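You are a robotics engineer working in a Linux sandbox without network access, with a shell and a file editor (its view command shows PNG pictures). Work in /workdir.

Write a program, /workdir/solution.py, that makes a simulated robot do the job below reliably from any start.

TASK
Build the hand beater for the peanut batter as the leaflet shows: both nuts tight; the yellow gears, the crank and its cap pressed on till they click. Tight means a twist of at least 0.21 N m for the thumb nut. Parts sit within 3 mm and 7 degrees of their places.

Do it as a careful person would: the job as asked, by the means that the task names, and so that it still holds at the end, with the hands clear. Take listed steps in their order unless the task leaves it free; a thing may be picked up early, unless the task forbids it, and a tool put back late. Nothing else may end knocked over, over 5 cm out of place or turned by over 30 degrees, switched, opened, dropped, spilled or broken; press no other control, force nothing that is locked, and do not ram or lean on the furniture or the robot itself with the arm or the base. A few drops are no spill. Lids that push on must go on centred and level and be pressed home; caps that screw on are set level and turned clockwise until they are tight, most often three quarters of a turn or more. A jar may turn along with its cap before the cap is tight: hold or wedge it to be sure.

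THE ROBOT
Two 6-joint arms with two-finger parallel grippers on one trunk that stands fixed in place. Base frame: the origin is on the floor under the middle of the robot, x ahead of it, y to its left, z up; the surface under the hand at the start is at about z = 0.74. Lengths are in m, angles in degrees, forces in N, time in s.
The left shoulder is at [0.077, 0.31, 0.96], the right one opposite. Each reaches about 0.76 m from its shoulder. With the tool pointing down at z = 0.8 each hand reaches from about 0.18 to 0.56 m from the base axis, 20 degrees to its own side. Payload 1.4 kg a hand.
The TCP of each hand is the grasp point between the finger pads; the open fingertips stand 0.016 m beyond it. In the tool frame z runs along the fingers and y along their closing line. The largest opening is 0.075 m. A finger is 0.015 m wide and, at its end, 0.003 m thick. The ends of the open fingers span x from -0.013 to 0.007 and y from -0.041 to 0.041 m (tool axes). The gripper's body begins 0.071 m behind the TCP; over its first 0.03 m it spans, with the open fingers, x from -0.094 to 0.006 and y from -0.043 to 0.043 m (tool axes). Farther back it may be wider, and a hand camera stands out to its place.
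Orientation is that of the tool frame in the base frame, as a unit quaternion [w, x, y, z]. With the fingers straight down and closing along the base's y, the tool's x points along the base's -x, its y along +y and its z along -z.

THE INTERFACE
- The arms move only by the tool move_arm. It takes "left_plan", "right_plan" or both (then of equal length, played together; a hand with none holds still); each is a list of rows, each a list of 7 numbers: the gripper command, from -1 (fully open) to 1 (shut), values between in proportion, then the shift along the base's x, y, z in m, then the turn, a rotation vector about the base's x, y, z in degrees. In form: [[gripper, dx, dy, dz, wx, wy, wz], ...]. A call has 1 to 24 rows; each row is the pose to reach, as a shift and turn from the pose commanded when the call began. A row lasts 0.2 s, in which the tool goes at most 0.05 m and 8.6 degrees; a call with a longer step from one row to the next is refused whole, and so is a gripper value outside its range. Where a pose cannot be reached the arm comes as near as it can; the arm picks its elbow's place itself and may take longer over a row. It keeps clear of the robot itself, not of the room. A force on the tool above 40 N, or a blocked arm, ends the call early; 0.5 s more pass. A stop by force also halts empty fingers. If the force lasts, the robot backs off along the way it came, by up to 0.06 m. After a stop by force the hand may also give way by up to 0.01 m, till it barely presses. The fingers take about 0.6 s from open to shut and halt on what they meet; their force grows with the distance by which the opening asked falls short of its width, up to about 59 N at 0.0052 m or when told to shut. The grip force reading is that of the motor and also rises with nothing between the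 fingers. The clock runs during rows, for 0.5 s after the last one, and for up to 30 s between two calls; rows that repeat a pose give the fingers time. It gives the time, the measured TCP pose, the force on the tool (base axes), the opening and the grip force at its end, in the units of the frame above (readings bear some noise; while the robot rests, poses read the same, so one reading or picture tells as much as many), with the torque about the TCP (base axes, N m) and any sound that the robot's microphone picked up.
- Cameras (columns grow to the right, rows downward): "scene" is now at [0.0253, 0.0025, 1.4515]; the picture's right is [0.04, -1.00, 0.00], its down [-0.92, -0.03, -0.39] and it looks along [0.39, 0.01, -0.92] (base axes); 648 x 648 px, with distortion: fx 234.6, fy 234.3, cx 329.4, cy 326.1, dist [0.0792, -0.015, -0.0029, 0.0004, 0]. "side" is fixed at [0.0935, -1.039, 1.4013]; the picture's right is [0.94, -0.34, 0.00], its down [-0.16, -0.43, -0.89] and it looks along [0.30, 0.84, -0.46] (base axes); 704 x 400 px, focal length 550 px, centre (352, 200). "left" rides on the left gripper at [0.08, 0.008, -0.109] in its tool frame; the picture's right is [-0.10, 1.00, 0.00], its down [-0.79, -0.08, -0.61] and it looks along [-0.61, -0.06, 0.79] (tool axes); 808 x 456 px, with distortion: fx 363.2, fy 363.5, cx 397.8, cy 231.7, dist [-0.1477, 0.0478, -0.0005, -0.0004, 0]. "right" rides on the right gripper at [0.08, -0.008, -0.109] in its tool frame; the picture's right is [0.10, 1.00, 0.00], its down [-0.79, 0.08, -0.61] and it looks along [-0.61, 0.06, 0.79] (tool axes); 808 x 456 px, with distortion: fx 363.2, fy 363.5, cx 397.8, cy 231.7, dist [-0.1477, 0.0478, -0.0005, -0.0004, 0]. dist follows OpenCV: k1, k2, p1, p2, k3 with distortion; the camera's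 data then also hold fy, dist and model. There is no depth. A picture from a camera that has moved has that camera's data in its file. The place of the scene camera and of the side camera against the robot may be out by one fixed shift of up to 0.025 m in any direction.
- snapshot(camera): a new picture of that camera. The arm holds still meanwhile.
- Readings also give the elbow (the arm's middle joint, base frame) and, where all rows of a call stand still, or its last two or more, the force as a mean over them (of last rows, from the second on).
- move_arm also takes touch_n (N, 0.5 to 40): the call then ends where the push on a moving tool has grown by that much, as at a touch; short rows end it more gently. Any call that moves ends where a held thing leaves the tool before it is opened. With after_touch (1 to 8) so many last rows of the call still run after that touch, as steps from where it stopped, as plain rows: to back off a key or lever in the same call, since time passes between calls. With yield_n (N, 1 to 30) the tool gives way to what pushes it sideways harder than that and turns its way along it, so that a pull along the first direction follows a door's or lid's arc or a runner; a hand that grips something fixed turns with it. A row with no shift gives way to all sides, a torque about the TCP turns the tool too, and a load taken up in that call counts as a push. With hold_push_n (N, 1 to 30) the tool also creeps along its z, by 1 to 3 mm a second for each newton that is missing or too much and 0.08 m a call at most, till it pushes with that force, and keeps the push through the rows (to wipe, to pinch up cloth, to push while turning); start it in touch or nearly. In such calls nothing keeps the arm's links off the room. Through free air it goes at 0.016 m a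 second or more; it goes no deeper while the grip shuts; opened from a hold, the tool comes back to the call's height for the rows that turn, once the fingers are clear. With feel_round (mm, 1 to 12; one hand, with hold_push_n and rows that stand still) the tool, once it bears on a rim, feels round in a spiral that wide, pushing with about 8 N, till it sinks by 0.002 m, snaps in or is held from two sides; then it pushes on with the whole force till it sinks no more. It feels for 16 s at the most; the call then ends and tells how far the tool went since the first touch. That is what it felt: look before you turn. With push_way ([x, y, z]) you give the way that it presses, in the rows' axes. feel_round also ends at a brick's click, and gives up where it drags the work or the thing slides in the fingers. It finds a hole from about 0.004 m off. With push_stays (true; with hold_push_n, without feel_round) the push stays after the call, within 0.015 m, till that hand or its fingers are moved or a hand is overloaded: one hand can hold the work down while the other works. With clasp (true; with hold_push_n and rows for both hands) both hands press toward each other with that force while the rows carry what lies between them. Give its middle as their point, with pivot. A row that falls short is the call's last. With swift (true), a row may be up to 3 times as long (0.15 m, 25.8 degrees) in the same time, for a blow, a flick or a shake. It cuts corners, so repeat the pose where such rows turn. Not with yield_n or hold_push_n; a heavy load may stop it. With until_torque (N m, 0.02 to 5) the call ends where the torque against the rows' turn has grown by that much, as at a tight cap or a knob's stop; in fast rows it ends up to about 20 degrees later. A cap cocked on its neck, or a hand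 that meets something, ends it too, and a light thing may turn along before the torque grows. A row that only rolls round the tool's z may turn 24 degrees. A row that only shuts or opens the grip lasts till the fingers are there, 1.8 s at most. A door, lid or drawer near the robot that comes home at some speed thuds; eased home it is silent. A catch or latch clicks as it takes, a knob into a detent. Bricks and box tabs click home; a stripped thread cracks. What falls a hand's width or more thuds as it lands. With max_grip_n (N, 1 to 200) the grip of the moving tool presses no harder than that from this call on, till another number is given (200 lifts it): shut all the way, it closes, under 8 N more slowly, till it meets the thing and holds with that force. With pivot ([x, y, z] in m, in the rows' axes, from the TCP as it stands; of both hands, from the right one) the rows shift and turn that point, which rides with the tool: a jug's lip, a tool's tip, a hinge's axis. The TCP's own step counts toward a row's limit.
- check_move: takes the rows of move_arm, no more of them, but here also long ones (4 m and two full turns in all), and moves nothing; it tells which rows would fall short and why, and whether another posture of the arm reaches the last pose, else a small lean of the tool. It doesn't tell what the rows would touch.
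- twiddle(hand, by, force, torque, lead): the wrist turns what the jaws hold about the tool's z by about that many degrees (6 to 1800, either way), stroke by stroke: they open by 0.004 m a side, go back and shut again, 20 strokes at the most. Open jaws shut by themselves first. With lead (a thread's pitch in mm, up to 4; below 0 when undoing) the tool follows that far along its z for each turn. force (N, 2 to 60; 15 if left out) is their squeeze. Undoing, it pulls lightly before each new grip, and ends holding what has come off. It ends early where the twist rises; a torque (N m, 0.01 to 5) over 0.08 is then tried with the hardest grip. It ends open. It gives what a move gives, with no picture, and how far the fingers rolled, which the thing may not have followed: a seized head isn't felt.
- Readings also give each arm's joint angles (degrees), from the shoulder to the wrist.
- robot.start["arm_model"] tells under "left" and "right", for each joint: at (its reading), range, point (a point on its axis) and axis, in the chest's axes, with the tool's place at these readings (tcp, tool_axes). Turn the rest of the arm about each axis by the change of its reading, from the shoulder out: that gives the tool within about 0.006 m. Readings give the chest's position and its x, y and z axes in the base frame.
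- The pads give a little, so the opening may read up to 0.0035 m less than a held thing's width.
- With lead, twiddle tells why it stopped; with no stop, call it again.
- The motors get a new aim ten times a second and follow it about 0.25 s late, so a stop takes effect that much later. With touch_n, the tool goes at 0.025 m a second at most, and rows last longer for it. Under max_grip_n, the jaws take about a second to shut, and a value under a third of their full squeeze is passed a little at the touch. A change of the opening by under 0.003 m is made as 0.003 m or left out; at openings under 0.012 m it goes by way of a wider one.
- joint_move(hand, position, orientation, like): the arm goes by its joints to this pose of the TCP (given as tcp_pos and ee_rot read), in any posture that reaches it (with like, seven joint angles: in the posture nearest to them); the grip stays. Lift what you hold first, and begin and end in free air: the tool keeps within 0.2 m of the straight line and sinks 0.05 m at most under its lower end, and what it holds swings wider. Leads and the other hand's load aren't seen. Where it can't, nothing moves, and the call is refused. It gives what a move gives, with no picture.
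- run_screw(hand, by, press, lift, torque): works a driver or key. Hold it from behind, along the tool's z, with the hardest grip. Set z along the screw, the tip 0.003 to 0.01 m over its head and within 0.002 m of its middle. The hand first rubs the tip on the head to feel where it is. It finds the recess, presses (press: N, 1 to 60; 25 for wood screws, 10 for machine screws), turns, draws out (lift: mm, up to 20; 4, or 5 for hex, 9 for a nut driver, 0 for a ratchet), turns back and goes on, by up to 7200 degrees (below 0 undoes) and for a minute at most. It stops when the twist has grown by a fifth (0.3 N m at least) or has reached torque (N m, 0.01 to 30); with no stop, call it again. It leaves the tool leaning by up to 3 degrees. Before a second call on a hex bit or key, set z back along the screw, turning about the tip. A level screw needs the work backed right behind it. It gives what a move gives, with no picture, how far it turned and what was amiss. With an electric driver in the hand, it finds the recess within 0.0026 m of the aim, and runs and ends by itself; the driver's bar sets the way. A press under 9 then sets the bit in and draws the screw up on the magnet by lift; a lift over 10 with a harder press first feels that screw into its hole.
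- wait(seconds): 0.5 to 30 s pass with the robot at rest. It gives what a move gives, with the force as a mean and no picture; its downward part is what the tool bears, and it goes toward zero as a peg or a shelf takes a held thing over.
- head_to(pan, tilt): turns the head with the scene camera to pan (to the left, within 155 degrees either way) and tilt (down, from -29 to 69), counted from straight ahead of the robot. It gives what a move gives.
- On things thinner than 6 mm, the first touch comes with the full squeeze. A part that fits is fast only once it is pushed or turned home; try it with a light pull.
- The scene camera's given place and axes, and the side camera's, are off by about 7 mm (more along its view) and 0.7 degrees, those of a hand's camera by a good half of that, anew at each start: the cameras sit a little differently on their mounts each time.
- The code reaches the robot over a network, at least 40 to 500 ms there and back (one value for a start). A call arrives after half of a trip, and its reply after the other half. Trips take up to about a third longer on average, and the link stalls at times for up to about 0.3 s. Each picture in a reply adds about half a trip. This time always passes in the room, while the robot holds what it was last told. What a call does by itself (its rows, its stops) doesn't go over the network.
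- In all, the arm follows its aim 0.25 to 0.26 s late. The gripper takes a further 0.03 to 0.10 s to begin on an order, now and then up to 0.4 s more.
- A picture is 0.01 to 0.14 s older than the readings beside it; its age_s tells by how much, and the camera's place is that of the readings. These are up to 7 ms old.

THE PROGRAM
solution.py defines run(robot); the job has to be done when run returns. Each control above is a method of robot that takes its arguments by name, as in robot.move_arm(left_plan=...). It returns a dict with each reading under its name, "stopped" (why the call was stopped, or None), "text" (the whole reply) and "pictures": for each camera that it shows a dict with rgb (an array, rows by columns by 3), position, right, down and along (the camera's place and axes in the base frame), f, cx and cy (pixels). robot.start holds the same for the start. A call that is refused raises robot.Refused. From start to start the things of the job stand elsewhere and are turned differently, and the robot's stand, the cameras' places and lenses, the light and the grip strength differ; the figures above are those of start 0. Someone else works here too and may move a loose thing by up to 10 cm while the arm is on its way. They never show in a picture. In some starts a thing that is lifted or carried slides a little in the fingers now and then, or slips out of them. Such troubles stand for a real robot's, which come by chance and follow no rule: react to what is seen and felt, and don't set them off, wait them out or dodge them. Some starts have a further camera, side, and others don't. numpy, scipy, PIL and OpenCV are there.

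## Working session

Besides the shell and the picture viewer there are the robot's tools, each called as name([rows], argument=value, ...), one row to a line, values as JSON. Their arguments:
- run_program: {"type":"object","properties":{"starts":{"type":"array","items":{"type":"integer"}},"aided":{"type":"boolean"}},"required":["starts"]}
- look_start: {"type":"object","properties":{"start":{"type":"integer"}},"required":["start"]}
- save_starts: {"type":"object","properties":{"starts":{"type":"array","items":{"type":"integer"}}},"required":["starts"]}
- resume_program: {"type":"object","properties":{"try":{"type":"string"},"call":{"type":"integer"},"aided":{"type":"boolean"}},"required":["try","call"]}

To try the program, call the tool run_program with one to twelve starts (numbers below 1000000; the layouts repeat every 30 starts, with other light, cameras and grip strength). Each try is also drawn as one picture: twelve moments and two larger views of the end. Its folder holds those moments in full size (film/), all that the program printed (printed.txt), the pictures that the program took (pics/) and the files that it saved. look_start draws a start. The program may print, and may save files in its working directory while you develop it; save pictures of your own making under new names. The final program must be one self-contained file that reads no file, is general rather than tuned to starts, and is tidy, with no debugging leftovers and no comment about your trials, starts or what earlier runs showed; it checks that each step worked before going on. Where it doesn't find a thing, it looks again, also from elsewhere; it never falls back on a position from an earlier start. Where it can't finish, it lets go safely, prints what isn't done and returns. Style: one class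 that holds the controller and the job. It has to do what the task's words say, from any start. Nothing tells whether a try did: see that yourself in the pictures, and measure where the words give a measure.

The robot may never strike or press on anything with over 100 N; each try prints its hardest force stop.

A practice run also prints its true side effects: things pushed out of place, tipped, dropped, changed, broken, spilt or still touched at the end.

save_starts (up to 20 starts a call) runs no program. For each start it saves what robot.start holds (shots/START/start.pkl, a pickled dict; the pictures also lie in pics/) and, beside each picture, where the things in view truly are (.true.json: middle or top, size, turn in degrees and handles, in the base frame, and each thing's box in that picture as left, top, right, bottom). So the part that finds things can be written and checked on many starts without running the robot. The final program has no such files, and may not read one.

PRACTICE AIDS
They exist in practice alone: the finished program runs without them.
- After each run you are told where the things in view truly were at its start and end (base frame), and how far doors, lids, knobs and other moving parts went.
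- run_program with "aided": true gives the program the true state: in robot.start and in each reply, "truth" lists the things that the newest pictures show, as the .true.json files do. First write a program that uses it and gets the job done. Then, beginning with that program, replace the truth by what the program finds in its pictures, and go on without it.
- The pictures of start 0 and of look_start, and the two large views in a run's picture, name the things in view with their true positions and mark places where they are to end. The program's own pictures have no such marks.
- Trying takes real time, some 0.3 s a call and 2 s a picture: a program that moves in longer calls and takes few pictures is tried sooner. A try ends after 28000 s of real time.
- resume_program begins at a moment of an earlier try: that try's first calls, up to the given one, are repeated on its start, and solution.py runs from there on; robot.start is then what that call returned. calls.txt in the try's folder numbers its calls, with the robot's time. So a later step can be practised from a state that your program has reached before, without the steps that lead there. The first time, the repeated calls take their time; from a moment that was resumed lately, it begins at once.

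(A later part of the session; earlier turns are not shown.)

```bash
cd /workdir && cat src/j_job.py
```

```text
    # ------------------------------------------------------------ taking and carrying

    def nearer_hand(self, place):
        return self.left if place[1, 3] > 0.02 else self.right

    def pick(self, hand, thing, slant, heading):
        spec = thing.spec

        def goal(up=0.0):
            place = shifted(self.place(thing), UP * up)
            return grip_pose(spec, place, hand.side, snapped(heading, yaw_of(place), spec.flats), *slant)

        self.open_to(hand, spec.width + 18 * MM)
        self.travel(hand, goal(45 * MM))
        self.confirm(hand, thing)
        self.move(hand, goal(16 * MM), pace=0.3)
        self.confirm(hand, thing)
        self.settle(hand, goal(), 1.5, 1.5)
        self.confirm(hand, thing)
        if norm(gap(goal(), self.place(hand))[:3]) > 2.5 * MM:
            self.settle(hand, goal(), 1.5, 1.5)
        if thing.home is None:
            thing.home = self.place(thing)
        miss = gap(inv(goal()) @ self.place(hand), np.eye(4)) * [1, 0, 1, 0, 1, 0]
        held = inv(goal() @ nudged(np.eye(4), miss)) @ self.place(thing)
        self.set_grip(hand, 0)
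        self.check_hold(hand, thing)
        self.anchor(thing, hand, self.place(hand) @ held, spread(1.5, 2))
        self.move(hand, shifted(self.place(hand), UP * (spec.lift + 10 * MM)), pace=0.25)
        self.check_hold(hand, thing)
        self.look(hand, thing)
        self.report(thing, "held")  # DEV

    def holds(self, hand, thing):
        return hand.grip == 1 and max(thing.spec.width - 4.5 * MM, MM) < hand.opening < thing.spec.width + 4 * MM

    def check_hold(self, hand, thing):
        if not self.holds(hand, thing):
            raise RuntimeError(f"the {thing.kind} is not in the fingers")

    def watch(self, hand, target, work):
        """Sets a hand's camera to see the target from the side, clear of the other arm at its work."""
        worker, works = self.other(hand), [shifted(work, UP * up) for up in (-0.04, 0, 0.04)]
        gripper = [body for place in works for body in self.gripper_at(worker, place, 0.04)]
        bones = np.vstack([skeleton(worker.arm, place) for place in works])
        square = heading_of(work) - hand.side * np.pi / 2
        choices = product(-hand.side * np.radians(np.arange(0, 76, 15)), np.arange(0.27, 0.46, 0.02))
        for heading, distance in sorted(choices, key=lambda pair: pair[1] + 0.15 * (pair[0] - square) ** 2):
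            goal = self.viewpoint(hand, target, heading, 27 * DEG, distance)
            if (cdist(bones, skeleton(hand.arm, goal)).min() > 0.14 and self.reading_at(hand, goal)[1] > 0.05
                    and clearance(self.gripper_at(hand, goal, 0.075), gripper, 0.06) > 0.05):
                print("   watch", round(heading / DEG), round(distance, 2))  # DEV
                hand.grip = -1.0
                return self.travel(hand, goal)
        return self.park(hand)

    def target(self, thing):
        return self.place(thing.base) @ thing.seat

    def carrying(self, thing, place):
        """The pose of the hand that brings the thing in it to this place."""
        return place @ inv(self.place(thing)) @ self.place(thing.parent)

    def over(self, thing, up):
        return self.carrying(thing, shifted(self.target(thing), UP * up))

    def off_seat(self, thing):
        return gap(self.place(thing), self.target(thing))

    def sight(self, hand, thing):
        """Sees with both hands' cameras how a carried thing sits in the fingers."""
        self.check_hold(hand, thing)
        self.loosen(thing, spread([1, 0.2, 1], [0.5, 2, 0.5]))
        self.look(hand, thing)
        self.look(self.other(hand), thing)
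        self.report(thing)  # DEV

    def bring(self, hand, thing, base, seat, heading):
        """Carries a thing to just above where it meets its seat on the base."""
        spec = thing.spec
        yaw = yaw_of(self.place(thing)) + heading - heading_of(self.place(hand)) - yaw_of(self.place(base) @ seat)
        thing.base, thing.seat = base, seat @ level((0, 0, 0), snapped(yaw, 0, spec.period))
        clear = max(spec.entry + 14 * MM, spec.lift)
        self.travel(hand, self.over(thing, max(clear, TABLE + 0.16 - self.target(thing)[2, 3])))
        for up in (clear - 5 * MM, spec.entry + 5 * MM):
            self.sight(hand, thing)
            self.settle(hand, self.over(thing, up))

    # ------------------------------------------------------------ fitting parts together

    def stir(self, hand, thing, up, radius, swing=0.0):
        """Rubs the thing round on what it rests on, and rocks it about the vertical."""
        aims = []
        for phase in np.radians(np.arange(0, 721, 45)):
            size = radius * min(1, phase / np.pi, 2 * (4 - phase / np.pi))
            step = level((size * np.cos(phase), size * np.sin(phase), up), swing * np.sin(phase / 2))
            aims.append(self.aim_for(hand, self.carrying(thing, self.target(thing) @ step), 2.5 * DOWN))
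        self.glide(hand, aims, 0.5)
        self.report(thing, "stirred")  # DEV

    def enter(self, hand, thing):
        """Feels a part's hole onto its pin. Tells whether it sank."""
        touch = thing.spec.entry - 2 * MM
        self.glide(hand, [self.aim_for(hand, self.over(thing, touch), force * DOWN) for force in (0, 2.5)], 0.08)
        self.report(thing, "entry")  # DEV
        for radius in (2.5 * MM, 4.5 * MM):
            if self.off_seat(thing)[2] > touch - 2 * MM:
                self.stir(hand, thing, touch, radius)
        return self.off_seat(thing)[2] < touch - 2 * MM

    def set_down(self, hand, thing):
        """Lowers a part onto its seat, rocking it where it catches. Tells whether it got there."""
        for rocked in (False, True):
            if rocked:
                self.stir(hand, thing, self.off_seat(thing)[2] - 2 * MM, 2.5 * MM, 10 * DEG * (thing.spec.period < 1))
            self.glide(hand, [self.aim_for(hand, self.over(thing, -3 * MM)),
                              self.aim_for(hand, self.over(thing, -MM), 1.5 * DOWN)], 0.12)
            self.report(thing, "down")  # DEV
            if self.off_seat(thing)[2] < 3.5 * MM:
                return True
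        return False

    def lower(self, hand, thing):
        spec = thing.spec
        for _ in range(4):
            if (not spec.snug or self.enter(hand, thing)) and self.set_down(hand, thing):
                return
            self.bear(hand, self.over(thing, spec.entry + 10 * MM), 0)
            self.sight(hand, thing)
            self.settle(hand, self.over(thing, spec.entry + 5 * MM))
        raise RuntimeError(f"the {thing.kind} does not go on")

    def press(self, hand, thing):
        """Presses a held part, ever harder, until it clicks."""
        for force in (9, 14, 19, 24, 28, 32):
            self.check_hold(hand, thing)
            heard = self.bear(hand, self.over(thing, 0), force, 0.3).get("heard") or ""
            self.report(thing, force)  # DEV
            thing.fast = "snap" in heard or "click" in heard
            if thing.fast:
                break
        self.bear(hand, self.over(thing, 0), 2.5, 0.25)
        if not thing.fast:
            raise RuntimeError(f"the {thing.kind} does not click")

    def release(self, hand, thing):
        place, rest = self.place(thing), self.place(hand)
        self.open_to(hand, thing.spec.width + 10 * MM)
        self.glide(hand, [self.aim_for(hand, shifted(rest, UP * up * MM)) for up in (-2, 0, 1, 2, 40)], 0.3)
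        self.anchor(thing, thing.base, place, spread(1.5, [1, 1, 4]))

    def inspect(self, things):
        """Sees with both hands' cameras whether parts sit right. Those that don't count as loose again."""
        shares = []
        for hand in self.hands:
            self.look(hand, *things)
            shares.append([thing.seen for thing in things])
        for thing, share in zip(things, np.fmax(*shares)):
            self.report(thing, f"free {share:.2f}")  # DEV
            if share < 0.28:
                self.forget(thing)
            elif norm(self.off_seat(thing)[:3] * [0.6, 0.6, 1]) > 3 * MM or tilt_of(self.place(thing)) > 6 * DEG:
                self.anchor(thing, None, self.place(thing), spread(1, 2))
            if thing.parent is None:
                raise RuntimeError(f"the {thing.kind} does not sit in its place")

    def mount(self, name, seat):
        thing = self.find(name)
        spec, hand = thing.spec, self.nearer_hand(self.place(thing))
        slant, taking, setting = self.plan(hand, thing, self.place(self.stand) @ seat)
        self.pick(hand, thing, slant, taking)
        place = shifted(self.place(self.stand) @ seat, UP * spec.entry)
        self.watch(self.other(hand), place[:3, 3], grip_pose(spec, place, hand.side, setting, *slant))
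        self.bring(hand, thing, self.stand, seat, setting)
        self.lower(hand, thing)
        if spec.clicks and not thing.fast:
            self.press(hand, thing)
        self.release(hand, thing)
        self.inspect([thing] + [whisk for whisk in self.bare_whisks() if whisk is not thing])

    def mounted(self, name, seat):
        """The part of this kind that sits at this place along the stand, if any."""
        return next((thing for thing in self.family(self.stand)
                     if thing.kind == name and abs(thing.seat[0, 3] - seat[0, 3]) < MM), None)

    def bare_whisks(self):
        return [thing for thing in self.family(self.stand)
                if thing.kind == "whisk" and not self.mounted("yellow gear", thing.seat)]

    def screw(self, nut):
        """Turns a nut down its post, stroke by stroke, until it withstands a firm twist."""
        hand = self.nearer_hand(self.target(nut))
        self.park(self.other(hand))

        def grip(heading, up=0.0):
            return grip_pose(nut.spec, shifted(self.target(nut), UP * (up - 5 * MM)), hand.side, heading, 30 * DEG)

        def turn(headings, pace, **options):
            reply = self.glide(hand, [self.aim_for(hand, grip(heading)) for heading in headings], pace, **options)
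            print(f"  >{self.robot.n} turn", reply[hand.name + "_ft_torque"][2], round(gap(hand.local, hand.aim)[5] / DEG, 1), reply["stopped"])  # DEV
            return reply["stopped"], reply[hand.name + "_ft_torque"][2]

        sweep = [heading for heading in bearing(hand, self.target(nut)) + np.radians(np.arange(67.5, -68, -22.5))
                 if self.reading_at(hand, grip(heading, 8 * MM))[1] > 6 * DEG]
        if len(sweep) < 3:
            raise RuntimeError("the nut is out of reach")
        sweep = sweep[:len(sweep) - 1 + len(sweep) % 2]
        print("   sweep", hand.name, np.degrees(sweep).round())  # DEV
        self.open_to(hand, 40 * MM)
        self.travel(hand, grip(sweep[len(sweep) // 2], 35 * MM))
        self.confirm(hand, nut)
        self.settle(hand, grip(sweep[len(sweep) // 2]), 2)
        stalled = False
        for stroke in range(60):
            self.move(hand, grip(sweep[0]), pace=2)
            if stalled or stroke % 5 == 0:
                self.loosen(nut, spread([0.2, 0.2, 2.5], [0.3, 0.3, 10]))
                self.look(hand, self.stand, nut)
                self.report(nut, f"nut {nut.seen:.2f}")  # DEV
            self.set_grip(hand, 0)
            self.check_hold(hand, nut)
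            if stalled and any(turn([sweep[0] - angle], 0.5)[1] > TIGHT for angle in np.radians(np.arange(9, 46, 9))):
                nut.fast = self.off_seat(nut)[2] < 1.5 * MM - THREAD
                break
            stopped, twist = turn(sweep[1 + stalled:], 1.5, until_torque=TIGHT)
            stalled = bool(stopped) or twist > 0.7 * TIGHT
            self.set_grip(hand, 40 * MM)
        self.set_grip(hand, 40 * MM)
        self.move(hand, shifted(self.place(hand), UP * 30 * MM), pace=0.3)
        if not nut.fast:
            raise RuntimeError("the nut does not come tight on the bridge")

    # ------------------------------------------------------------ the job

    def chores(self):
        """What is left to do, in the leaflet's order."""
        chores = []
        for name, spec in PARTS.items():
            for seat in spec.seats:
                thing = self.mounted(name, seat)
                if thing is None:
                    chores.append((f"fit a {name}", partial(self.mount, name, seat)))
                elif name == "nut" and not thing.fast:
                    chores.append(("tighten a nut", partial(self.screw, thing)))
        return chores

    def free_hands(self):
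        """Puts what a hand still holds back where it came from, and lets go."""
        for hand in self.hands:
            for thing in self.family(hand)[1:]:
                if self.holds(hand, thing):
                    self.move(hand, shifted(self.place(hand), UP * 25 * MM), pace=0.25)
                    self.bring(hand, thing, None, thing.home, bearing(hand, thing.home))
                    self.set_down(hand, thing)
                    self.release(hand, thing)
                else:
                    self.forget(thing)
            if hand.grip == 1:
                self.set_grip(hand, hand.opening + 16 * MM)

    def build(self):
        for hand in self.hands:
            self.accept(self.fit(self.view_from(hand, self.robot.start["pictures"].get(hand.name)), hand.fingers))
        setbacks = 0
        while self.chores() and setbacks < 10:
            try:
                self.free_hands()
                self.chores()[0][1]()
                self.checkpoint(str(len(self.chores())))  # DEV
            except (RuntimeError, LookupError, self.robot.Refused) as trouble:
                print("Setback:", trouble)
                setbacks += 10 if isinstance(trouble, LookupError) else 1
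        self.free_hands()
        for hand in self.hands:
            self.park(hand)
        left = [words for words, _ in self.chores()]
        print("Not done: " + ", ".join(left) if left else "The beater is built.")
```

```bash
cd /workdir && cat src/a_math.py src/d_shapes.py src/e_arm.py src/f_parts.py
```

```text
from functools import cache, partial
from itertools import cycle, product
from types import SimpleNamespace as Rec

import cv2
import numpy as np
from scipy.linalg import block_diag
from scipy.spatial import ConvexHull
from scipy.spatial.distance import cdist
from scipy.spatial.transform import Rotation

MM, DEG = 1e-3, np.pi / 180
UP = np.array([0.0, 0.0, 1.0])
RED, YELLOW, BLUE, BLACK, GRIPPER, WOOD, WHITE, TEAL, METAL, VAGUE, ANY = range(11)
norm = np.linalg.norm
inv = np.linalg.inv


# ---------------------------------------------------------------- poses (4 x 4 matrices)

def rot(vector):
    return cv2.Rodrigues(np.array(vector, float))[0]


def rotvec(matrix):
    return Rotation.from_matrix(matrix[:3, :3]).as_rotvec()


def pose(place=(0, 0, 0), turn=None):
    matrix = np.eye(4)
    matrix[:3, 3] = place
    if turn is not None:
        matrix[:3, :3] = turn
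    return matrix


def level(place, yaw=0.0):
    return pose(place, rot(UP * yaw))


def yaw_of(matrix):
    return np.arctan2(matrix[1, 0] - matrix[0, 1], matrix[0, 0] + matrix[1, 1])


def tilt_of(matrix):
    return np.arccos(np.clip(matrix[2, 2], -1, 1))


def wrap(angle, period=2 * np.pi):
    return (angle + period / 2) % period - period / 2


def snapped(angle, phase, period):
    """The angle nearest to this one among phase plus any number of periods."""
    return angle + wrap(phase - angle, period) if period else angle


def apply(matrix, points):
    return np.asarray(points) @ matrix[:3, :3].T + matrix[:3, 3]


def shifted(matrix, shift):
    return pose(matrix[:3, 3] + shift, matrix[:3, :3])


def nudged(matrix, step):
    """The pose shifted by step[:3] and turned about its own origin by step[3:]."""
    return pose(matrix[:3, 3] + step[:3], rot(step[3:]) @ matrix[:3, :3])


def gap(goal, matrix):
    """The step that nudges a pose to the goal."""
    return np.r_[goal[:3, 3] - matrix[:3, 3], rotvec(goal[:3, :3] @ matrix[:3, :3].T)]


def between(poses, shift, turn):
    """The way from the first pose through the others, in steps no longer than these."""
    path = []
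    for last, goal in zip(poses, poses[1:]):
        step = gap(goal, last)
        count = int(max(norm(step[:3]) / shift, norm(step[3:]) / turn)) + 1
        path += [nudged(last, step * (k + 1) / count) for k in range(count)]
    return path


def tool_pose(place, heading, lean, roll=0.0):
    """Fingers down, then leant so that they point forward along the heading."""
    return pose(place, rot(UP * heading) @ rot([roll, 0, 0]) @ rot([0, np.pi - lean, 0]))


def heading_of(tool):
    return np.arctan2(-tool[0, 1], tool[1, 1])


def lever(arm):
    """Carries a twist over to a point that lies this far from where it was given."""
    carry = np.eye(6)
    carry[:3, 3:] = np.cross(np.eye(3), arm).T
    return carry


def spread(millimetres, degrees):
    return np.r_[np.broadcast_to(millimetres, 3) * MM, np.broadcast_to(degrees, 3) * DEG]


# ---------------------------------------------------------------- the shapes of the kit

def kit_shapes():
    """Each kind of thing as solids, with the origin in the middle of its foot."""
    def pin(radius, low, high, x=0.0, tip=1.2):
        return METAL, lathe([(radius, low), (radius, high - tip), (radius - 1.1, high)], x)

    posts = (-80, 80)
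    shapes = {
        "tray": [(WOOD, np.r_[box(-139.3, 139.3, -159.3, 159.3, 0, 16.5), box(-138, 138, -158, 158, 0, 18)],
                  box(-133.3, 133.3, -153.5, 153.5, 8, 18))],
        "stand": [(RED, slab(99.8, 69.8, 12.2, 3.7)),
                  (RED, rod(60.3, 12.2, 17.5, sides=64), lathe([(49, 12.2), (54, 17.5)], sides=64))]
        + [pin(4, 12.2, 137, x, 2.5) for x in posts],
        "bowl": [(METAL, lathe([(44.7, 0), (56.4, 11.9), (60.7, 32.8), (61.8, 60)], sides=64),
                  lathe([(43.7, 1.5), (55.4, 12.4), (59.7, 32.8), (60.8, 60)], sides=64))],
        "sleeve": [(BLACK, rod(8.9, 0, 66), rod(4.5, 0, 66))],
        "deck": [(WHITE, box(-94, 94, -26, 26, 0, 7.8), *[rod(4.5, 0, 7.8, x) for x in posts],
                  rod(15.7, 0, 7.8, -37.5), rod(15.7, 0, 7.8, 37.5)), pin(4, 7.8, 26)],
        "whisk": [(WHITE, rod(18.6, 64.3, 74)), (WHITE, lathe([(11, 53), (15, 56.5), (15, 64.3)])),
                  pin(3.9, 74, 86),
                  (VAGUE, lathe([(7, 0), (14, 14), (11, 28), (3, 44)], sides=12)), (VAGUE, rod(3, 44, 64))],
        "yellow gear": [(YELLOW, part) for part in [rod(11.5, 0, 10), rod(7.9, 10, 20)]
                        + teeth(24, [(11, 1.75), (14.3, 1.65), (17.1, 0.65)], 0, 10)[1::2]],
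        "blue gear": [(BLUE, part) for part in [rod(12.5, 0, 10.5), rod(19.2, 10.5, 20.4),
                                                lathe([(6.9, 20.4), (6.9, 48), (5.9, 49)])]
                      + teeth(18, [(18.7, 1.85), (22, 1.65), (24.5, 0.7)], 10.5, 20.4)] + [pin(3.9, 49, 61)],
        "bridge": [(RED, box(-91.7, 91.7, -14, 14, 32.6, 38), rod(7.7, 32.6, 38),
                    *[rod(4.6, 32.6, 38, x) for x in posts])]
        + [(RED, rod(10.5, 0, 32.6, x), rod(4.6, 0, 32.6, x)) for x in posts],
        "nut": [(BLACK, np.vstack(teeth(16, [(13.6, 1.3)], 4, 14)[1::2]), rod(3.9, 4, 14)),
                (METAL, rod(8, 0, 4))],
        "crank": [(METAL, rod(10.3, 0, 17.7)), (METAL, rod(4.3, 17.7, 25.3)),
                  (METAL, prism([(5, -5.8), (5, 5.8), (52.5, 5.8), (52.5, -5.8), (55.5, 2.8), (55.5, -2.8)],
                                0, 5.5)),
                  (BLACK, lathe([(6, 5.5), (8.7, 23), (8.7, 33.7), (5.2, 38)], 48))],
        "cap": [(RED, lathe([(10.3, 0), (10.3, 11.4), (8.3, 12.8), (1, 14)]))]}
    return {kind: [solid(*part) for part in parts] for kind, parts in shapes.items()}


def gripper_shapes(side):
    """The two fingers and the body of a gripper, in the tool's axes. The left one is side 1."""
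    def section(z, back, inner, outer):
        return [(x, y, z) for x in (back, 4.2) for y in (inner, outer)]

    knee = section(-8.7, -25.5, 0.1, 7)
    tip = np.array(section(14.8, -7, 0, 3.1) + knee)
    root = np.array(knee + [(-50, 3, -35), (4.2, 24.2, -50.2)] + section(-63.2, -80.3, 5, 24.2))
    shapes = [[(GRIPPER, tip), (GRIPPER, root), (VAGUE, box(-94, -45, -42, 24, -72, -55))],
              [(GRIPPER, tip * [1, -1, 1]), (GRIPPER, root * [1, -1, 1]),
               (GRIPPER, box(-45, 4.2, -24.2, 35, -70.3, -63.2)), (VAGUE, box(-45, 4, 4, 36, -80, -70)),
               (VAGUE, box(-94, -60, -24, -4, -66, -55))],
              [(VAGUE, box(-94, 6, -43, 43, -100, -77)), (VAGUE, rod(30, -200, -100, -44, sides=12)),
               (VAGUE, box(0, 95, -20, 20, -135, -112))]]
    return [[solid(paint, points * [1, -side, 1]) for paint, points in parts] for parts in shapes]


# ---------------------------------------------------------------- an arm's kinematics

JOINTS = [0, 1, 3, 4, 5, 6]
STIFFNESS = np.array([77.0, 77, 72, 10, 9, 9])
STRETCHED = 22 * DEG
DOWN = -np.eye(6)[2]
MOUNTS = {"left": pose([0.0801, 0.0079, -0.109], rot(np.radians([-28.41, -31.39, 91.77]))),
          "right": pose([0.0801, -0.0079, -0.1085], rot(np.radians([-30.55, -27.74, 81.1])))}


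def arm_model(start, name):
    model, chest = start["arm_model"][name], np.array(start["chest position"])
    axes = np.array(model["axis"])[JOINTS]
    u, _, vt = np.linalg.svd(np.array(model["tool_axes"]).T)
    return Rec(at=np.radians(model["at"])[JOINTS], limits=np.radians(model["range"])[JOINTS].T,
               points=np.array(model["point"])[JOINTS] + chest, axes=axes / norm(axes, axis=1)[:, None],
               tool=pose(model["tcp"] + chest, u @ vt))


def bearing(hand, place):
    """The heading from a hand's shoulder to a place."""
    return np.arctan2(*(place[:2, 3] - hand.arm.points[0, :2])[::-1])


def forward(arm, joints):
    """The tool's pose, its Jacobian and a point on each joint's axis."""
    link, axes, points = np.eye(4), [], []
    for axis, point, angle in zip(arm.axes, arm.points, joints - arm.at):
        axes.append(link[:3, :3] @ axis)
        points.append(apply(link, point))
        turn = rot(axis * angle)
        link = link @ pose(point - turn @ point, turn)
    tool, axes, points = link @ arm.tool, np.array(axes), np.array(points)
    return tool, np.c_[np.cross(axes, tool[:3, 3] - points), axes].T, points


def inverse(arm, goal):
    """The joint angles for a pose, and how far they stay from their limits (-1 if out of reach)."""
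    joints = np.radians([0, 30, 80, 40, 90, 0])
    weight = np.array([1, 1, 1, 0.2, 0.2, 0.2])
    for _ in range(30):
        tool, jacobian, _ = forward(arm, joints)
        miss, jacobian = gap(goal, tool) * weight, jacobian * weight[:, None]
        if norm(miss) < 1e-4:
            return joints, min(*joints - arm.limits[0], *arm.limits[1] - joints, (joints[2] - STRETCHED) / 2)
        step = np.linalg.solve(jacobian.T @ jacobian + 1e-5 * np.eye(6), jacobian.T @ miss)
        joints = np.clip(joints + step * min(1, 0.5 / np.abs(step).max()), *arm.limits)
    return joints, -1.0


ARM_DOUBT = np.r_[np.array([0.7, 0.7, 0.8, 3.5, 1.8, 1.8]) * DEG, np.array([0.05, 0.07, 0.25, 0.4]) * DEG,
                  [1 * MM] * 3, [0.4 * DEG] * 3, 14 * MM, 4 * MM, 4 * MM, [0.6 * DEG] * 3]
ARM_ERRORS = np.r_[np.zeros(6), np.array([0.08, 0.13, 0.6, 1.2]) * DEG, np.zeros(12)]
BACKLASH = 0.12 * DEG
PLAY = np.r_[0.07 * DEG, [0.5 * MM] * 3, [0.13 * DEG] * 3]


def error_basis(arm, joints):
    """How the true tool strays from the read one with each joint's offset and sag, with the seats
    of the tool and the shoulder, and with the play in the first joint and in all the rest."""
    tool, jacobian, points = forward(arm, joints)
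    weights = [((points[1] + points[2]) / 2, 11.8), ((points[2] + points[3]) / 2, 9.8), (points[4], 4.4),
               (points[5], 3.9), (apply(tool, [-0.044, 0, -0.09]), 6.9)]
    load = [sum(jacobian[3:, k] @ np.cross(centre - points[k], -UP * weight)
                for centre, weight in weights[k - 1:]) for k in range(1, 5)]
    return np.c_[jacobian, jacobian[:, 1:5] * load, block_diag(tool[:3, :3], tool[:3, :3]),
                 lever(tool[:3, 3] - points[0]), jacobian[:, 0], np.eye(6)]


def skeleton(arm, tool):
    """Points along an arm, from the shoulder to the fingers and on to the camera."""
    knots = np.vstack([forward(arm, inverse(arm, tool)[0])[2][1:],
                       apply(tool, [[-0.044, 0, -0.08], [-0.01, 0, -0.02], [0.06, 0, -0.12]])])
    return np.vstack(np.linspace(knots[:-1], knots[1:], 8))


# ---------------------------------------------------------------- the things and their places

def kind(rest=8, period=0, seats=(), entry=0, hold=(0, 0, 0), width=0, flats=0, lift=15, clicks=False, snug=True):
    """In mm and degrees. rest: the height of its foot as it lies ready. period, flats: its symmetry and
    that of its grip. seats: its places, along the stand and up. entry: how far above them it meets its
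    mate. hold: where the pads go, ahead, inward and up from the foot. lift: the rise that frees it."""
    return Rec(rest=rest * MM, period=period * DEG, seats=[pose((x * MM, 0, z * MM)) for x, z in seats],
               entry=entry * MM, hold=np.array(hold) * MM, width=width * MM, flats=flats * DEG,
               lift=lift * MM, clicks=clicks, snug=snug)


LANDMARKS = {"stand": kind(rest=0, period=180), "tray": kind(rest=0, period=180)}
PARTS = {
    "bowl": kind(seats=[(0, 12.2)], entry=6, hold=(0, 59, 50), width=4, lift=20, snug=False),
    "sleeve": kind(seats=[(80, 12.2), (-80, 12.2)], entry=125, hold=(0, 0, 57), width=18),
    "deck": kind(seats=[(0, 78)], entry=59, hold=(0, 0, 18), width=8, period=180, rest=18),
    "whisk": kind(seats=[(37.5, 22), (-37.5, 22)], entry=10, hold=(0, 0, 83), width=8, lift=72, rest=12, snug=False),
    "yellow gear": kind(seats=[(-37.5, 96), (37.5, 96)], entry=12, hold=(0, 0, 21), width=16, period=30, clicks=True),
    "blue gear": kind(seats=[(0, 86)], entry=18, hold=(0, 0, 38), width=14, period=20),
    "bridge": kind(seats=[(0, 86)], entry=51, hold=(-10, 0, 29), width=28, period=180, flats=180),
    "nut": kind(seats=[(-80, 131), (80, 131)], entry=6, hold=(0, 0, 10.5), width=26, flats=45),
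    "crank": kind(seats=[(0, 135)], entry=12, hold=(0, 0, 15), width=20.6, period=360, clicks=True),
    "cap": kind(seats=[(0, 152.7)], entry=7.6, hold=(0, 0, 9.5), width=20.6, clicks=True)}
KINDS = LANDMARKS | PARTS
SEARCH_ORDER = ("stand", "tray", "tray", "bridge", "blue gear", "yellow gear", "yellow gear", "deck", "bowl",
                "sleeve", "sleeve", "crank", "nut", "nut", "cap", "whisk", "whisk")
TABLE = 0.74
TRAY_FLOOR = 8 * MM
THREAD = 7 * MM
TIGHT = 0.3
WORK_AREA = np.array([[0.22, -0.6], [0.72, 0.6]])
PAD = np.array([-2, 0, 9]) * MM


def grip_pose(spec, place, side, heading, lean, roll=0.0):
    point = apply(place, UP * spec.hold[2]) + rot(UP * heading) @ (spec.hold * [1, -side, 0])
    return tool_pose(point, heading, lean, roll) @ pose(-PAD)
```

```bash
cd /workdir && cat src/g_model.py src/h_seeing.py src/i_motion.py
```

```text
class BeaterBuilder:
    """Builds the beater, guided by a Kalman filter over the arms' errors and all things' poses."""

    def __init__(self, robot):
        self.robot = robot
        self.state, self.doubt = np.zeros(0), np.zeros((0, 0))
        self.left, self.right = self.hands = [self.make_hand("left", 1), self.make_hand("right", -1)]
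        self.head = self.make_frame(None, np.eye(4), spread(12, 0.7))
        shapes = kit_shapes()
        self.kit = [self.make_frame(None, np.eye(4), spread(0, 0), kind=name, spec=KINDS[name],
                                    pieces=shapes[name], home=None, fast=False) for name in SEARCH_ORDER]
        self.stand, self.things = self.kit[0], []
        self.lookouts = cycle([(0.42, 0.28, 12), (0.52, 0.22, 20), (0.38, 0.32, 40), (0.44, 0.16, 0)])
        self.take_reading(robot.start)
        for hand in self.hands:
            hand.aim = hand.local

    # ------------------------------------------------------------ the model of the world

    def make_frame(self, parent, local, doubt, **more):
        slots = len(self.state) + np.arange(len(doubt))
        self.state = np.r_[self.state, np.zeros(len(doubt))]
        self.doubt = block_diag(self.doubt, np.diag(doubt ** 2))
        return Rec(number=slots[0], parent=parent, local=local, slots=slots, basis=np.eye(6), **more)

    def make_hand(self, name, side):
        *fingers, body = gripper_shapes(side)
        hand = self.make_frame(None, None, np.r_[ARM_DOUBT, PLAY], name=name, side=side, kind="hand",
                               pieces=body, arm=arm_model(self.robot.start, name), joints=np.zeros(6),
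                               lag=np.zeros(6), bias=np.zeros(6), opening=0.0, grip=-1.0)
        self.state[hand.slots[:len(ARM_ERRORS)]] = ARM_ERRORS
        hand.camera = self.make_frame(hand, MOUNTS[name], np.r_[2 * MM, 2.5 * MM, 5 * MM, [0.3 * DEG] * 3])
        hand.camera.basis = block_diag(MOUNTS[name][:3, :3], np.eye(3))
        hand.fingers = [self.make_frame(hand, None, spread(0, 0), kind="finger", pieces=pieces)
                        for pieces in fingers]
        return hand

    def place(self, frame):
        if frame is None:
            return np.eye(4)
        return self.place(frame.parent) @ nudged(frame.local, frame.basis @ self.state[frame.slots])

    def twists(self, frame):
        """How a frame moves with each state, as a twist about the base's origin."""
        if frame is None:
            return np.zeros((6, len(self.state)))
        twists, axes = self.twists(frame.parent), self.place(frame.parent)[:3, :3]
        twists[:, frame.slots] += lever(-self.place(frame)[:3, 3]) @ block_diag(axes, axes) @ frame.basis
        return twists

    def reset(self, frame, local, doubt):
        frame.local = local
        self.state[frame.slots] = self.doubt[frame.slots] = self.doubt[:, frame.slots] = 0
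        self.loosen(frame, doubt)

    def anchor(self, thing, parent, place, doubt):
        thing.parent = parent
        self.reset(thing, inv(self.place(parent)) @ place, doubt)

    def loosen(self, frame, doubt):
        self.doubt[frame.slots, frame.slots] += doubt ** 2

    def follow(self, hand, read):
        """Moves the modelled hand to a new reading. The first joint trails by its backlash."""
        joints, _ = inverse(hand.arm, read)
        turned, play = joints - hand.joints, hand.slots[-len(PLAY):]
        free = self.state[play[0]] - turned[0]
        lash = np.clip(free, -BACKLASH, BACKLASH)
        kept = np.exp(-np.r_[abs(free - lash) / DEG + abs(turned[0]) / DEG, [norm(turned) / (40 * DEG)] * 6])
        self.state[play] = np.r_[lash, (self.state[play] * kept)[1:]]
        self.doubt[play] *= kept[:, None]
        self.doubt[:, play] *= kept
        self.doubt[play, play] += (1 - kept ** 2) * PLAY ** 2
        hand.local, hand.joints, hand.basis = read, joints, error_basis(hand.arm, joints)

    def take_reading(self, reply):
        for hand in self.hands:
            turn = Rotation.from_quat(np.roll(reply[hand.name + "_ee_rot"], -1)).as_matrix()
            self.follow(hand, nudged(pose(reply[hand.name + "_tcp_pos"], turn), hand.bias))
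            opening = reply[hand.name + "_opening"]
            if abs(opening - hand.opening) > 0.5 * MM or hand.fingers[0].local is None:
                hand.opening = opening
                for finger, way in zip(hand.fingers, (-hand.side, hand.side)):
                    give = 0.1 if opening > 74 * MM else 0.5
                    self.reset(finger, pose((0, way * opening / 2, 0)), np.eye(6)[1] * give * MM)
        return reply

    # ------------------------------------------------------------ fitting the model to pictures

    def bodies(self):
        return self.things + [body for hand in self.hands for body in [hand] + hand.fingers]

    def view_from(self, hand, picture=None):
        name = hand.name if hand else "scene"
        view = make_view(picture or self.robot.snapshot(camera=name)["pictures"][name])
        view.camera = hand.camera if hand else self.head
        if hand:
            read = view.told @ inv(MOUNTS[name])
            hand.bias += 0.15 * gap(read, hand.local)
            self.follow(hand, read)
        else:
            self.head.local = view.told
        return view

    def trace(self, view, wanted):
        bodies = wanted + [body for body in self.bodies() if body not in wanted]
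        return outline(view, self.place(view.camera), [(body.pieces, self.place(body)) for body in bodies],
                       range(len(wanted)))

    def fit(self, view, wanted, loosened=(), widest=30.0):
        """Draws the outlines of the wanted things onto the picture's edges, with more doubt on the loosened
        frames. Gives the model so updated, and the share of each outline that was found (nan if unseen)."""
        prior, doubt, size = self.state, self.doubt.copy(), len(self.state)
        for frame, more in loosened:
            doubt[frame.slots[-6:], frame.slots[-6:]] += more ** 2
        eye = self.place(view.camera)[:3, 3]
        centres = [self.place(thing)[:3, 3] for thing in wanted]
        root = np.linalg.cholesky(doubt + 1e-14 * np.eye(size))
        slack = block_diag(*[lever(-centre) * spread(0.04 + 0.5 * norm(centre - eye), 0.12)
                             for centre in centres]).reshape(len(wanted), 6, -1)
        steps = np.zeros(size + 6 * len(wanted))
        while True:
            line = self.trace(view, wanted)
            if not len(line.point):
                self.state = prior
                return Rec(state=prior, doubt=doubt, wanted=wanted, shares=[np.nan] * len(wanted), share=np.nan)
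            sway = np.array([np.c_[(self.twists(thing) - self.twists(view.camera)) @ root, loose]
                             for thing, loose in zip(wanted, slack)])
            pull = np.c_[line.slope, np.cross(line.point, line.slope)]
            pull = (np.eye(len(wanted))[line.owner, :, None] * pull[:, None]).reshape(len(pull), -1)
            sway = sway.reshape(pull.shape[1], -1)
            unsure = np.clip(1.5 * np.sqrt(np.sum(pull @ (sway @ sway.T) * pull, 1)), 1.5, widest)
            widest, before = unsure.max(), steps
            find_edges(view, line, int(2 * widest + 1))
            for share in (1, 1, 0.8, 0.6, 0.45):
                moved, blur = pull @ (sway @ (steps - before)), np.maximum(unsure * share, 0.7)
                offset, trust = match(line, moved, blur)
                weighted = pull.T * trust / (2 * blur ** 2)
                information = np.eye(len(steps)) + sway.T @ (weighted @ pull) @ sway
                steps = np.linalg.solve(information, sway.T @ (weighted @ (offset + pull @ (sway @ before))))
            self.state = prior + root @ steps[:size]
            if widest < 1.6:
                break
            widest = max(1.5, widest * 0.55)
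        state, self.state = self.state, prior
        counts, found = (np.bincount(line.owner, weights, len(wanted)) for weights in (None, trust))
        things = [thing.kind != "finger" for thing in wanted]
        return Rec(state=state, doubt=root @ inv(information)[:size, :size] @ root.T, wanted=wanted,
                   line=line, trust=trust, view=view,  # DEV
                   shares=found / np.where(counts < 10, np.nan, counts),
                   share=found[things].sum() / max(counts[things].sum(), 10))

    def accept(self, fitted):
        self.state, self.doubt = fitted.state, fitted.doubt
        for thing, share in zip(fitted.wanted, fitted.shares):
            thing.seen = share

    # ------------------------------------------------------------ looking and finding

    def family(self, thing):
        return [thing] + [other for other in self.things if other.parent is thing]

    def look(self, hand, *suspects):
        """Takes a picture and brings the model in line with it. The suspects may have moved a little."""
        view = self.view_from(hand)
        wanted = [thing for thing in self.things if hand or thing.kind in LANDMARKS]
        wanted += self.left.fingers + self.right.fingers if hand else []
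        drift = [(thing, spread([0.05, 0.05, 0], [0, 0, 0.03])) for thing in self.things]
        if wanted:
            plain, jolted = (self.fit(view, wanted, drift + [(hand or self.head, spread(5, 1.2) * jolt)])
                             for jolt in (0, 1))
            self.accept(jolted if jolted.share > plain.share + 0.03 else plain)
            self.note(plain, jolted)  # DEV
        for thing in suspects:
            doubt = spread(4, 7) if thing.parent else spread([6, 6, 2], [0, 0, 7])
            plain, moved = (self.fit(view, self.family(thing), [(thing, doubt * size)]) for size in (0, 1))
            if moved.share > max(plain.share + 0.07, 0.35):
                print("  > shifted", thing.kind, round(plain.share, 2), round(moved.share, 2), (moved.state - self.state)[thing.slots] / spread(1, 1))  # DEV
                self.accept(moved)
        for thing in wanted:
            if thing.parent is None and thing is not self.stand and thing.seen >= 0:
                thing.support = min(thing.support + thing.seen - 0.25, 0.5)
                if thing.support < 0:
                    self.forget(thing)
        if self.stand in wanted and self.stand.seen < 0.2:
            self.locate([view], self.stand)
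        return view

    def forget(self, thing):
        print("  > forget", thing.kind, self.truth(thing))  # DEV
        self.things = [other for other in self.things if other is not thing]
        thing.parent = None

    def confirm(self, hand, thing):
        self.loosen(thing, spread([2, 2, 0], [0, 0, 3]))
        self.look(hand, thing)
        print(f"  >{self.robot.n} confirm {thing.seen:.2f}", self.truth(thing))  # DEV
        if not thing.seen > 0.25:
            self.forget(thing)
            raise RuntimeError(f"the {thing.kind} is no longer where it was seen")

    def locate(self, views, thing):
        """Searches pictures for a thing, wherever it may stand. Tells whether it was found."""
        family, spec, guesses = self.family(thing), thing.spec, []
        shape = [(member.pieces, inv(self.place(thing)) @ self.place(member)) for member in family]
        trays = [(other.pieces, self.place(other)) for other in self.things if other.kind == "tray"]
        known = [(body.pieces, self.place(body)) for body in self.bodies()
                 if body not in family and (body.kind != "tray" or thing.kind == "tray")]
        for view in views:
            camera = self.place(view.camera)
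            guesses += [(score, gap(place, camera)[:3], place, view)
                        for score, place in search(view, camera, shape, TABLE + spec.rest,
                                                   spec.period or spec.flats, known)]
        before = thing.local, self.state.copy(), self.doubt.copy()
        for score, ray, place, view in sorted(guesses, key=lambda guess: 0.6 * norm(guess[1]) - guess[0]):
            astray = thing.kind in PARTS and cast(trays, place[:3, 3] + UP, -UP[None]).owner[0] < 0
            place = shifted(place, -TRAY_FLOOR * astray * ray / ray[2])
            self.anchor(thing, None, place, spread([30, 30, 3 if astray else 0.3], [0.05, 0.05, 10]))
            fitted = self.fit(view, family, widest=3.0 if thing.kind in PARTS else 7.0)
            self.tried(thing, fitted, score, view)  # DEV
            if fitted.share > max(0.38, 0.95 + 0.2 * astray - score):
                self.accept(fitted)
                thing.support = 0.1
                self.things += [thing] * (thing not in self.things)
                return True
        thing.local, self.state, self.doubt = before
        return False

    def viewpoint(self, hand, target, heading, slope, distance):
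        """The pose from which a hand's camera looks down at the target, past the fingers."""
        turn = tool_pose((0, 0, 0), heading, 69 * DEG - slope)
        eye = target - distance * rot(UP * heading) @ [np.cos(slope), 0, -np.sin(slope)]
        return shifted(turn, eye - apply(turn, MOUNTS[hand.name][:3, 3]))

    def park(self, hand, ahead=0.42, aside=0.28, heading=12):
        """Takes an empty hand out of the way, to where it overlooks its side of the table."""
        hand.grip = -1.0
        target = [ahead, hand.side * aside, TABLE]
        self.travel(hand, self.viewpoint(hand, target, -hand.side * heading * DEG, 47 * DEG, 0.42))

    def survey(self):
        """Looks for all that is missing, each time from other places."""
        lookout = next(self.lookouts)
        for hand in self.hands:
            self.park(hand, *lookout)
        for cameras, kinds in (([None], LANDMARKS), (self.hands, KINDS)):
            views = [self.look(camera) for camera in cameras]
            for thing in self.kit:
                if thing.kind in kinds and thing not in self.things:
                    self.locate(views, thing)

    def find(self, name):
        """A loose thing of this kind that was seen from two places; the highest and nearest first."""
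        for _ in range(7):
            found = [thing for thing in self.things
                     if thing.kind == name and thing.parent is None and thing.support > 0.2]
            if found and self.stand in self.things:
                return min(found, key=lambda thing: self.place(thing)[:3, 3] @ [1, 0, -10])
            self.survey()
        raise LookupError(f"the {name} is nowhere to be seen")

    # ------------------------------------------------------------ moving

    def reading_at(self, hand, goal):
        """What a hand reads when it truly is at the goal, and how freely the arm reaches that."""
        errors = self.state[hand.slots]
        joints, spare = inverse(hand.arm, nudged(goal, -hand.basis @ errors))
        return nudged(goal, -error_basis(hand.arm, joints) @ errors), spare

    def other(self, hand):
        return self.right if hand is self.left else self.left

    def play(self, hand, path, yields=3, **options):
        """Commands a row of poses. Where the other arm is in the way, that one yields."""
        for first in range(0, len(path), 24):
            aims = path[first:first + 24]
            rows = [[hand.grip, *(gap(aim, hand.aim) / spread(1000, 1)).tolist()] for aim in aims]
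            reply = self.take_reading(self.robot.move_arm(**{hand.name + "_plan": rows}, **options))
            short = reply["stopped"] or any("out of reach" in key for key in reply)
            hand.aim = hand.local if short else aims[-1]
            self.robot.tell(hand)  # DEV
            other = self.other(hand)
            if "other arm" in reply["text"] and yields:
                self.play(other, [shifted(other.aim, [-0.02, other.side * 0.04, 0.01])] * 3, 0)
                return self.play(hand, between([hand.aim, *path[first + len(aims) - 1:]], 0.02, 5 * DEG), yields - 1)
            if short:
                break
        return reply

    def aim_for(self, hand, goal, push=np.zeros(6)):
        """The command under which the soft arm rests at the goal and bears there with this wrench."""
        read = self.reading_at(hand, goal)[0]
        if push.any():
            joints = inverse(hand.arm, read)[0]
            read = forward(hand.arm, joints + push @ forward(hand.arm, joints)[1] / STIFFNESS)[0]
        return nudged(read, -hand.lag)

    def glide(self, hand, aims, pace, **options):
        path = between([hand.aim] + aims, 0.035 * pace, 8 * DEG * pace)
        return self.play(hand, path + path[-1:], swift=pace > 1, **options)

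    def move(self, hand, *goals, pace=1.0):
        """Goes through free air, and learns how far the hand rests from its command."""
        goals = between([self.place(hand), *goals], 0.06, 20 * DEG)
        reply = self.glide(hand, [self.aim_for(hand, self.within_reach(hand, goal)) for goal in goals], pace)
        hand.lag = np.clip(0.6 * hand.lag + 0.4 * gap(hand.local, hand.aim), -spread(14, 3), spread(14, 3))
        return reply

    def bear(self, hand, goal, force, pace=0.15):
        """Goes to where the hand meets something, and presses down on it."""
        return self.glide(hand, [self.aim_for(hand, goal, force * DOWN)], pace)

    def settle(self, hand, goal, aside=1.3, height=4.0):
        """Creeps up to the goal until it rests within these millimetres of it, or nearly."""
        if norm(gap(goal, self.place(hand))[:2]) > 20 * MM:
            self.travel(hand, goal)
        for _ in range(7):
            self.move(hand, goal, pace=0.15)
            miss = gap(goal, self.place(hand))
            if norm(miss[:2]) < aside * MM and abs(miss[2]) < height * MM:
                return
        if norm(miss[:3]) > 7 * MM:
            raise RuntimeError(f"the {hand.name} hand does not get to its place")

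    def open_to(self, hand, opening):
        hand.grip = float(np.clip(1 - opening / 0.0375, -1, 1))

    def set_grip(self, hand, opening):
        self.open_to(hand, opening)
        return self.play(hand, [hand.aim] * 2)

    def within_reach(self, hand, goal):
        """The goal, leant away from the shoulder as far as the arm needs it."""
        axis = rot(UP * bearing(hand, goal)) @ [0, -1, 0]
        for angle in np.radians(np.arange(0, 45, 2)):
            leant = nudged(goal, np.r_[0, 0, 0, axis * angle])
            if self.reading_at(hand, leant)[1] > 3 * DEG:
                return leant
        return goal

    def corners(self, bodies):
        return np.vstack([apply(self.place(body), piece.corners) for body in bodies for piece in body.pieces])

    def travel(self, hand, goal):
        """Up, across above everything on the table, and down to the goal."""
        here = self.place(hand)
        riding = apply(inv(here), self.corners(self.family(hand) + hand.fingers))
        standing = [thing for thing in self.things if thing.parent not in self.hands]
        height = max([TABLE + 0.137] + [self.corners([thing])[:, 2].max() for thing in standing]) + 0.03
        ends = [shifted(end, UP * max(0, height - apply(end, riding)[:, 2].min())) for end in (here, goal)]
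        return self.move(hand, *ends, goal)

    def gripper_at(self, hand, place, opening):
        return [(hand.pieces, place)] + [(finger.pieces, place @ pose((0, way * opening / 2, 0)))
                                         for finger, way in zip(hand.fingers, (-hand.side, hand.side))]

    def ease(self, hand, goal, rise, opening, ignored):
        """At most 1: how freely a hand reaches a pose and rises from it, and how clear it stays."""
        spare = min(self.reading_at(hand, shifted(goal, UP * up))[1] for up in {0, rise})
        if spare < 0:
            return -9.0
        others = [(thing.pieces, self.place(thing)) for thing in self.things if thing is not ignored]
        room = clearance(self.gripper_at(hand, shifted(goal, UP * 4 * MM), opening), others, 8 * MM)
        return min(spare / (10 * DEG), 1) + (room - 8 * MM) / (12 * MM)

    def plan(self, hand, thing, seat):
        """The lean and roll of the hand, and its headings when it takes a part and when it sets it down."""
        spec, place, plans = thing.spec, self.place(thing), []
        grid = -hand.side * np.radians(np.arange(-30, 106, 15))
        rolls = [0, -10, 10, -17, 17] if spec.flats > 1 else [0]
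        for slant in product(np.radians([25, 30, 35, 40, 45, 52, 60]), np.radians(rolls)):
            @cache
            def rating(setting, heading):
                where, rise = (seat, max(spec.entry + 8 * MM, spec.lift)) if setting else (place, spec.lift)
                goal = grip_pose(spec, where, hand.side, heading, *slant)
                opening = spec.width + (8 if setting else 16) * MM
                return self.ease(hand, goal, rise, opening, thing) - 0.5 * (heading - bearing(hand, goal)) ** 2

            for taking in {round(snapped(heading, yaw_of(place), spec.flats), 3) for heading in grid}:
                for heading in grid:
                    setting = snapped(heading, taking + yaw_of(seat) - yaw_of(place), spec.period)
                    rated = rating(False, taking) + rating(True, round(setting, 3) if spec.period > 1 else heading)
                    plans.append((rated - slant[0] - abs(slant[1]), slant, taking, setting))
        print("   plan", thing.kind, hand.name, round(max(plans)[0], 2), np.degrees(np.hstack(max(plans)[1:])).round())  # DEV
        return max(plans)[1:]
```

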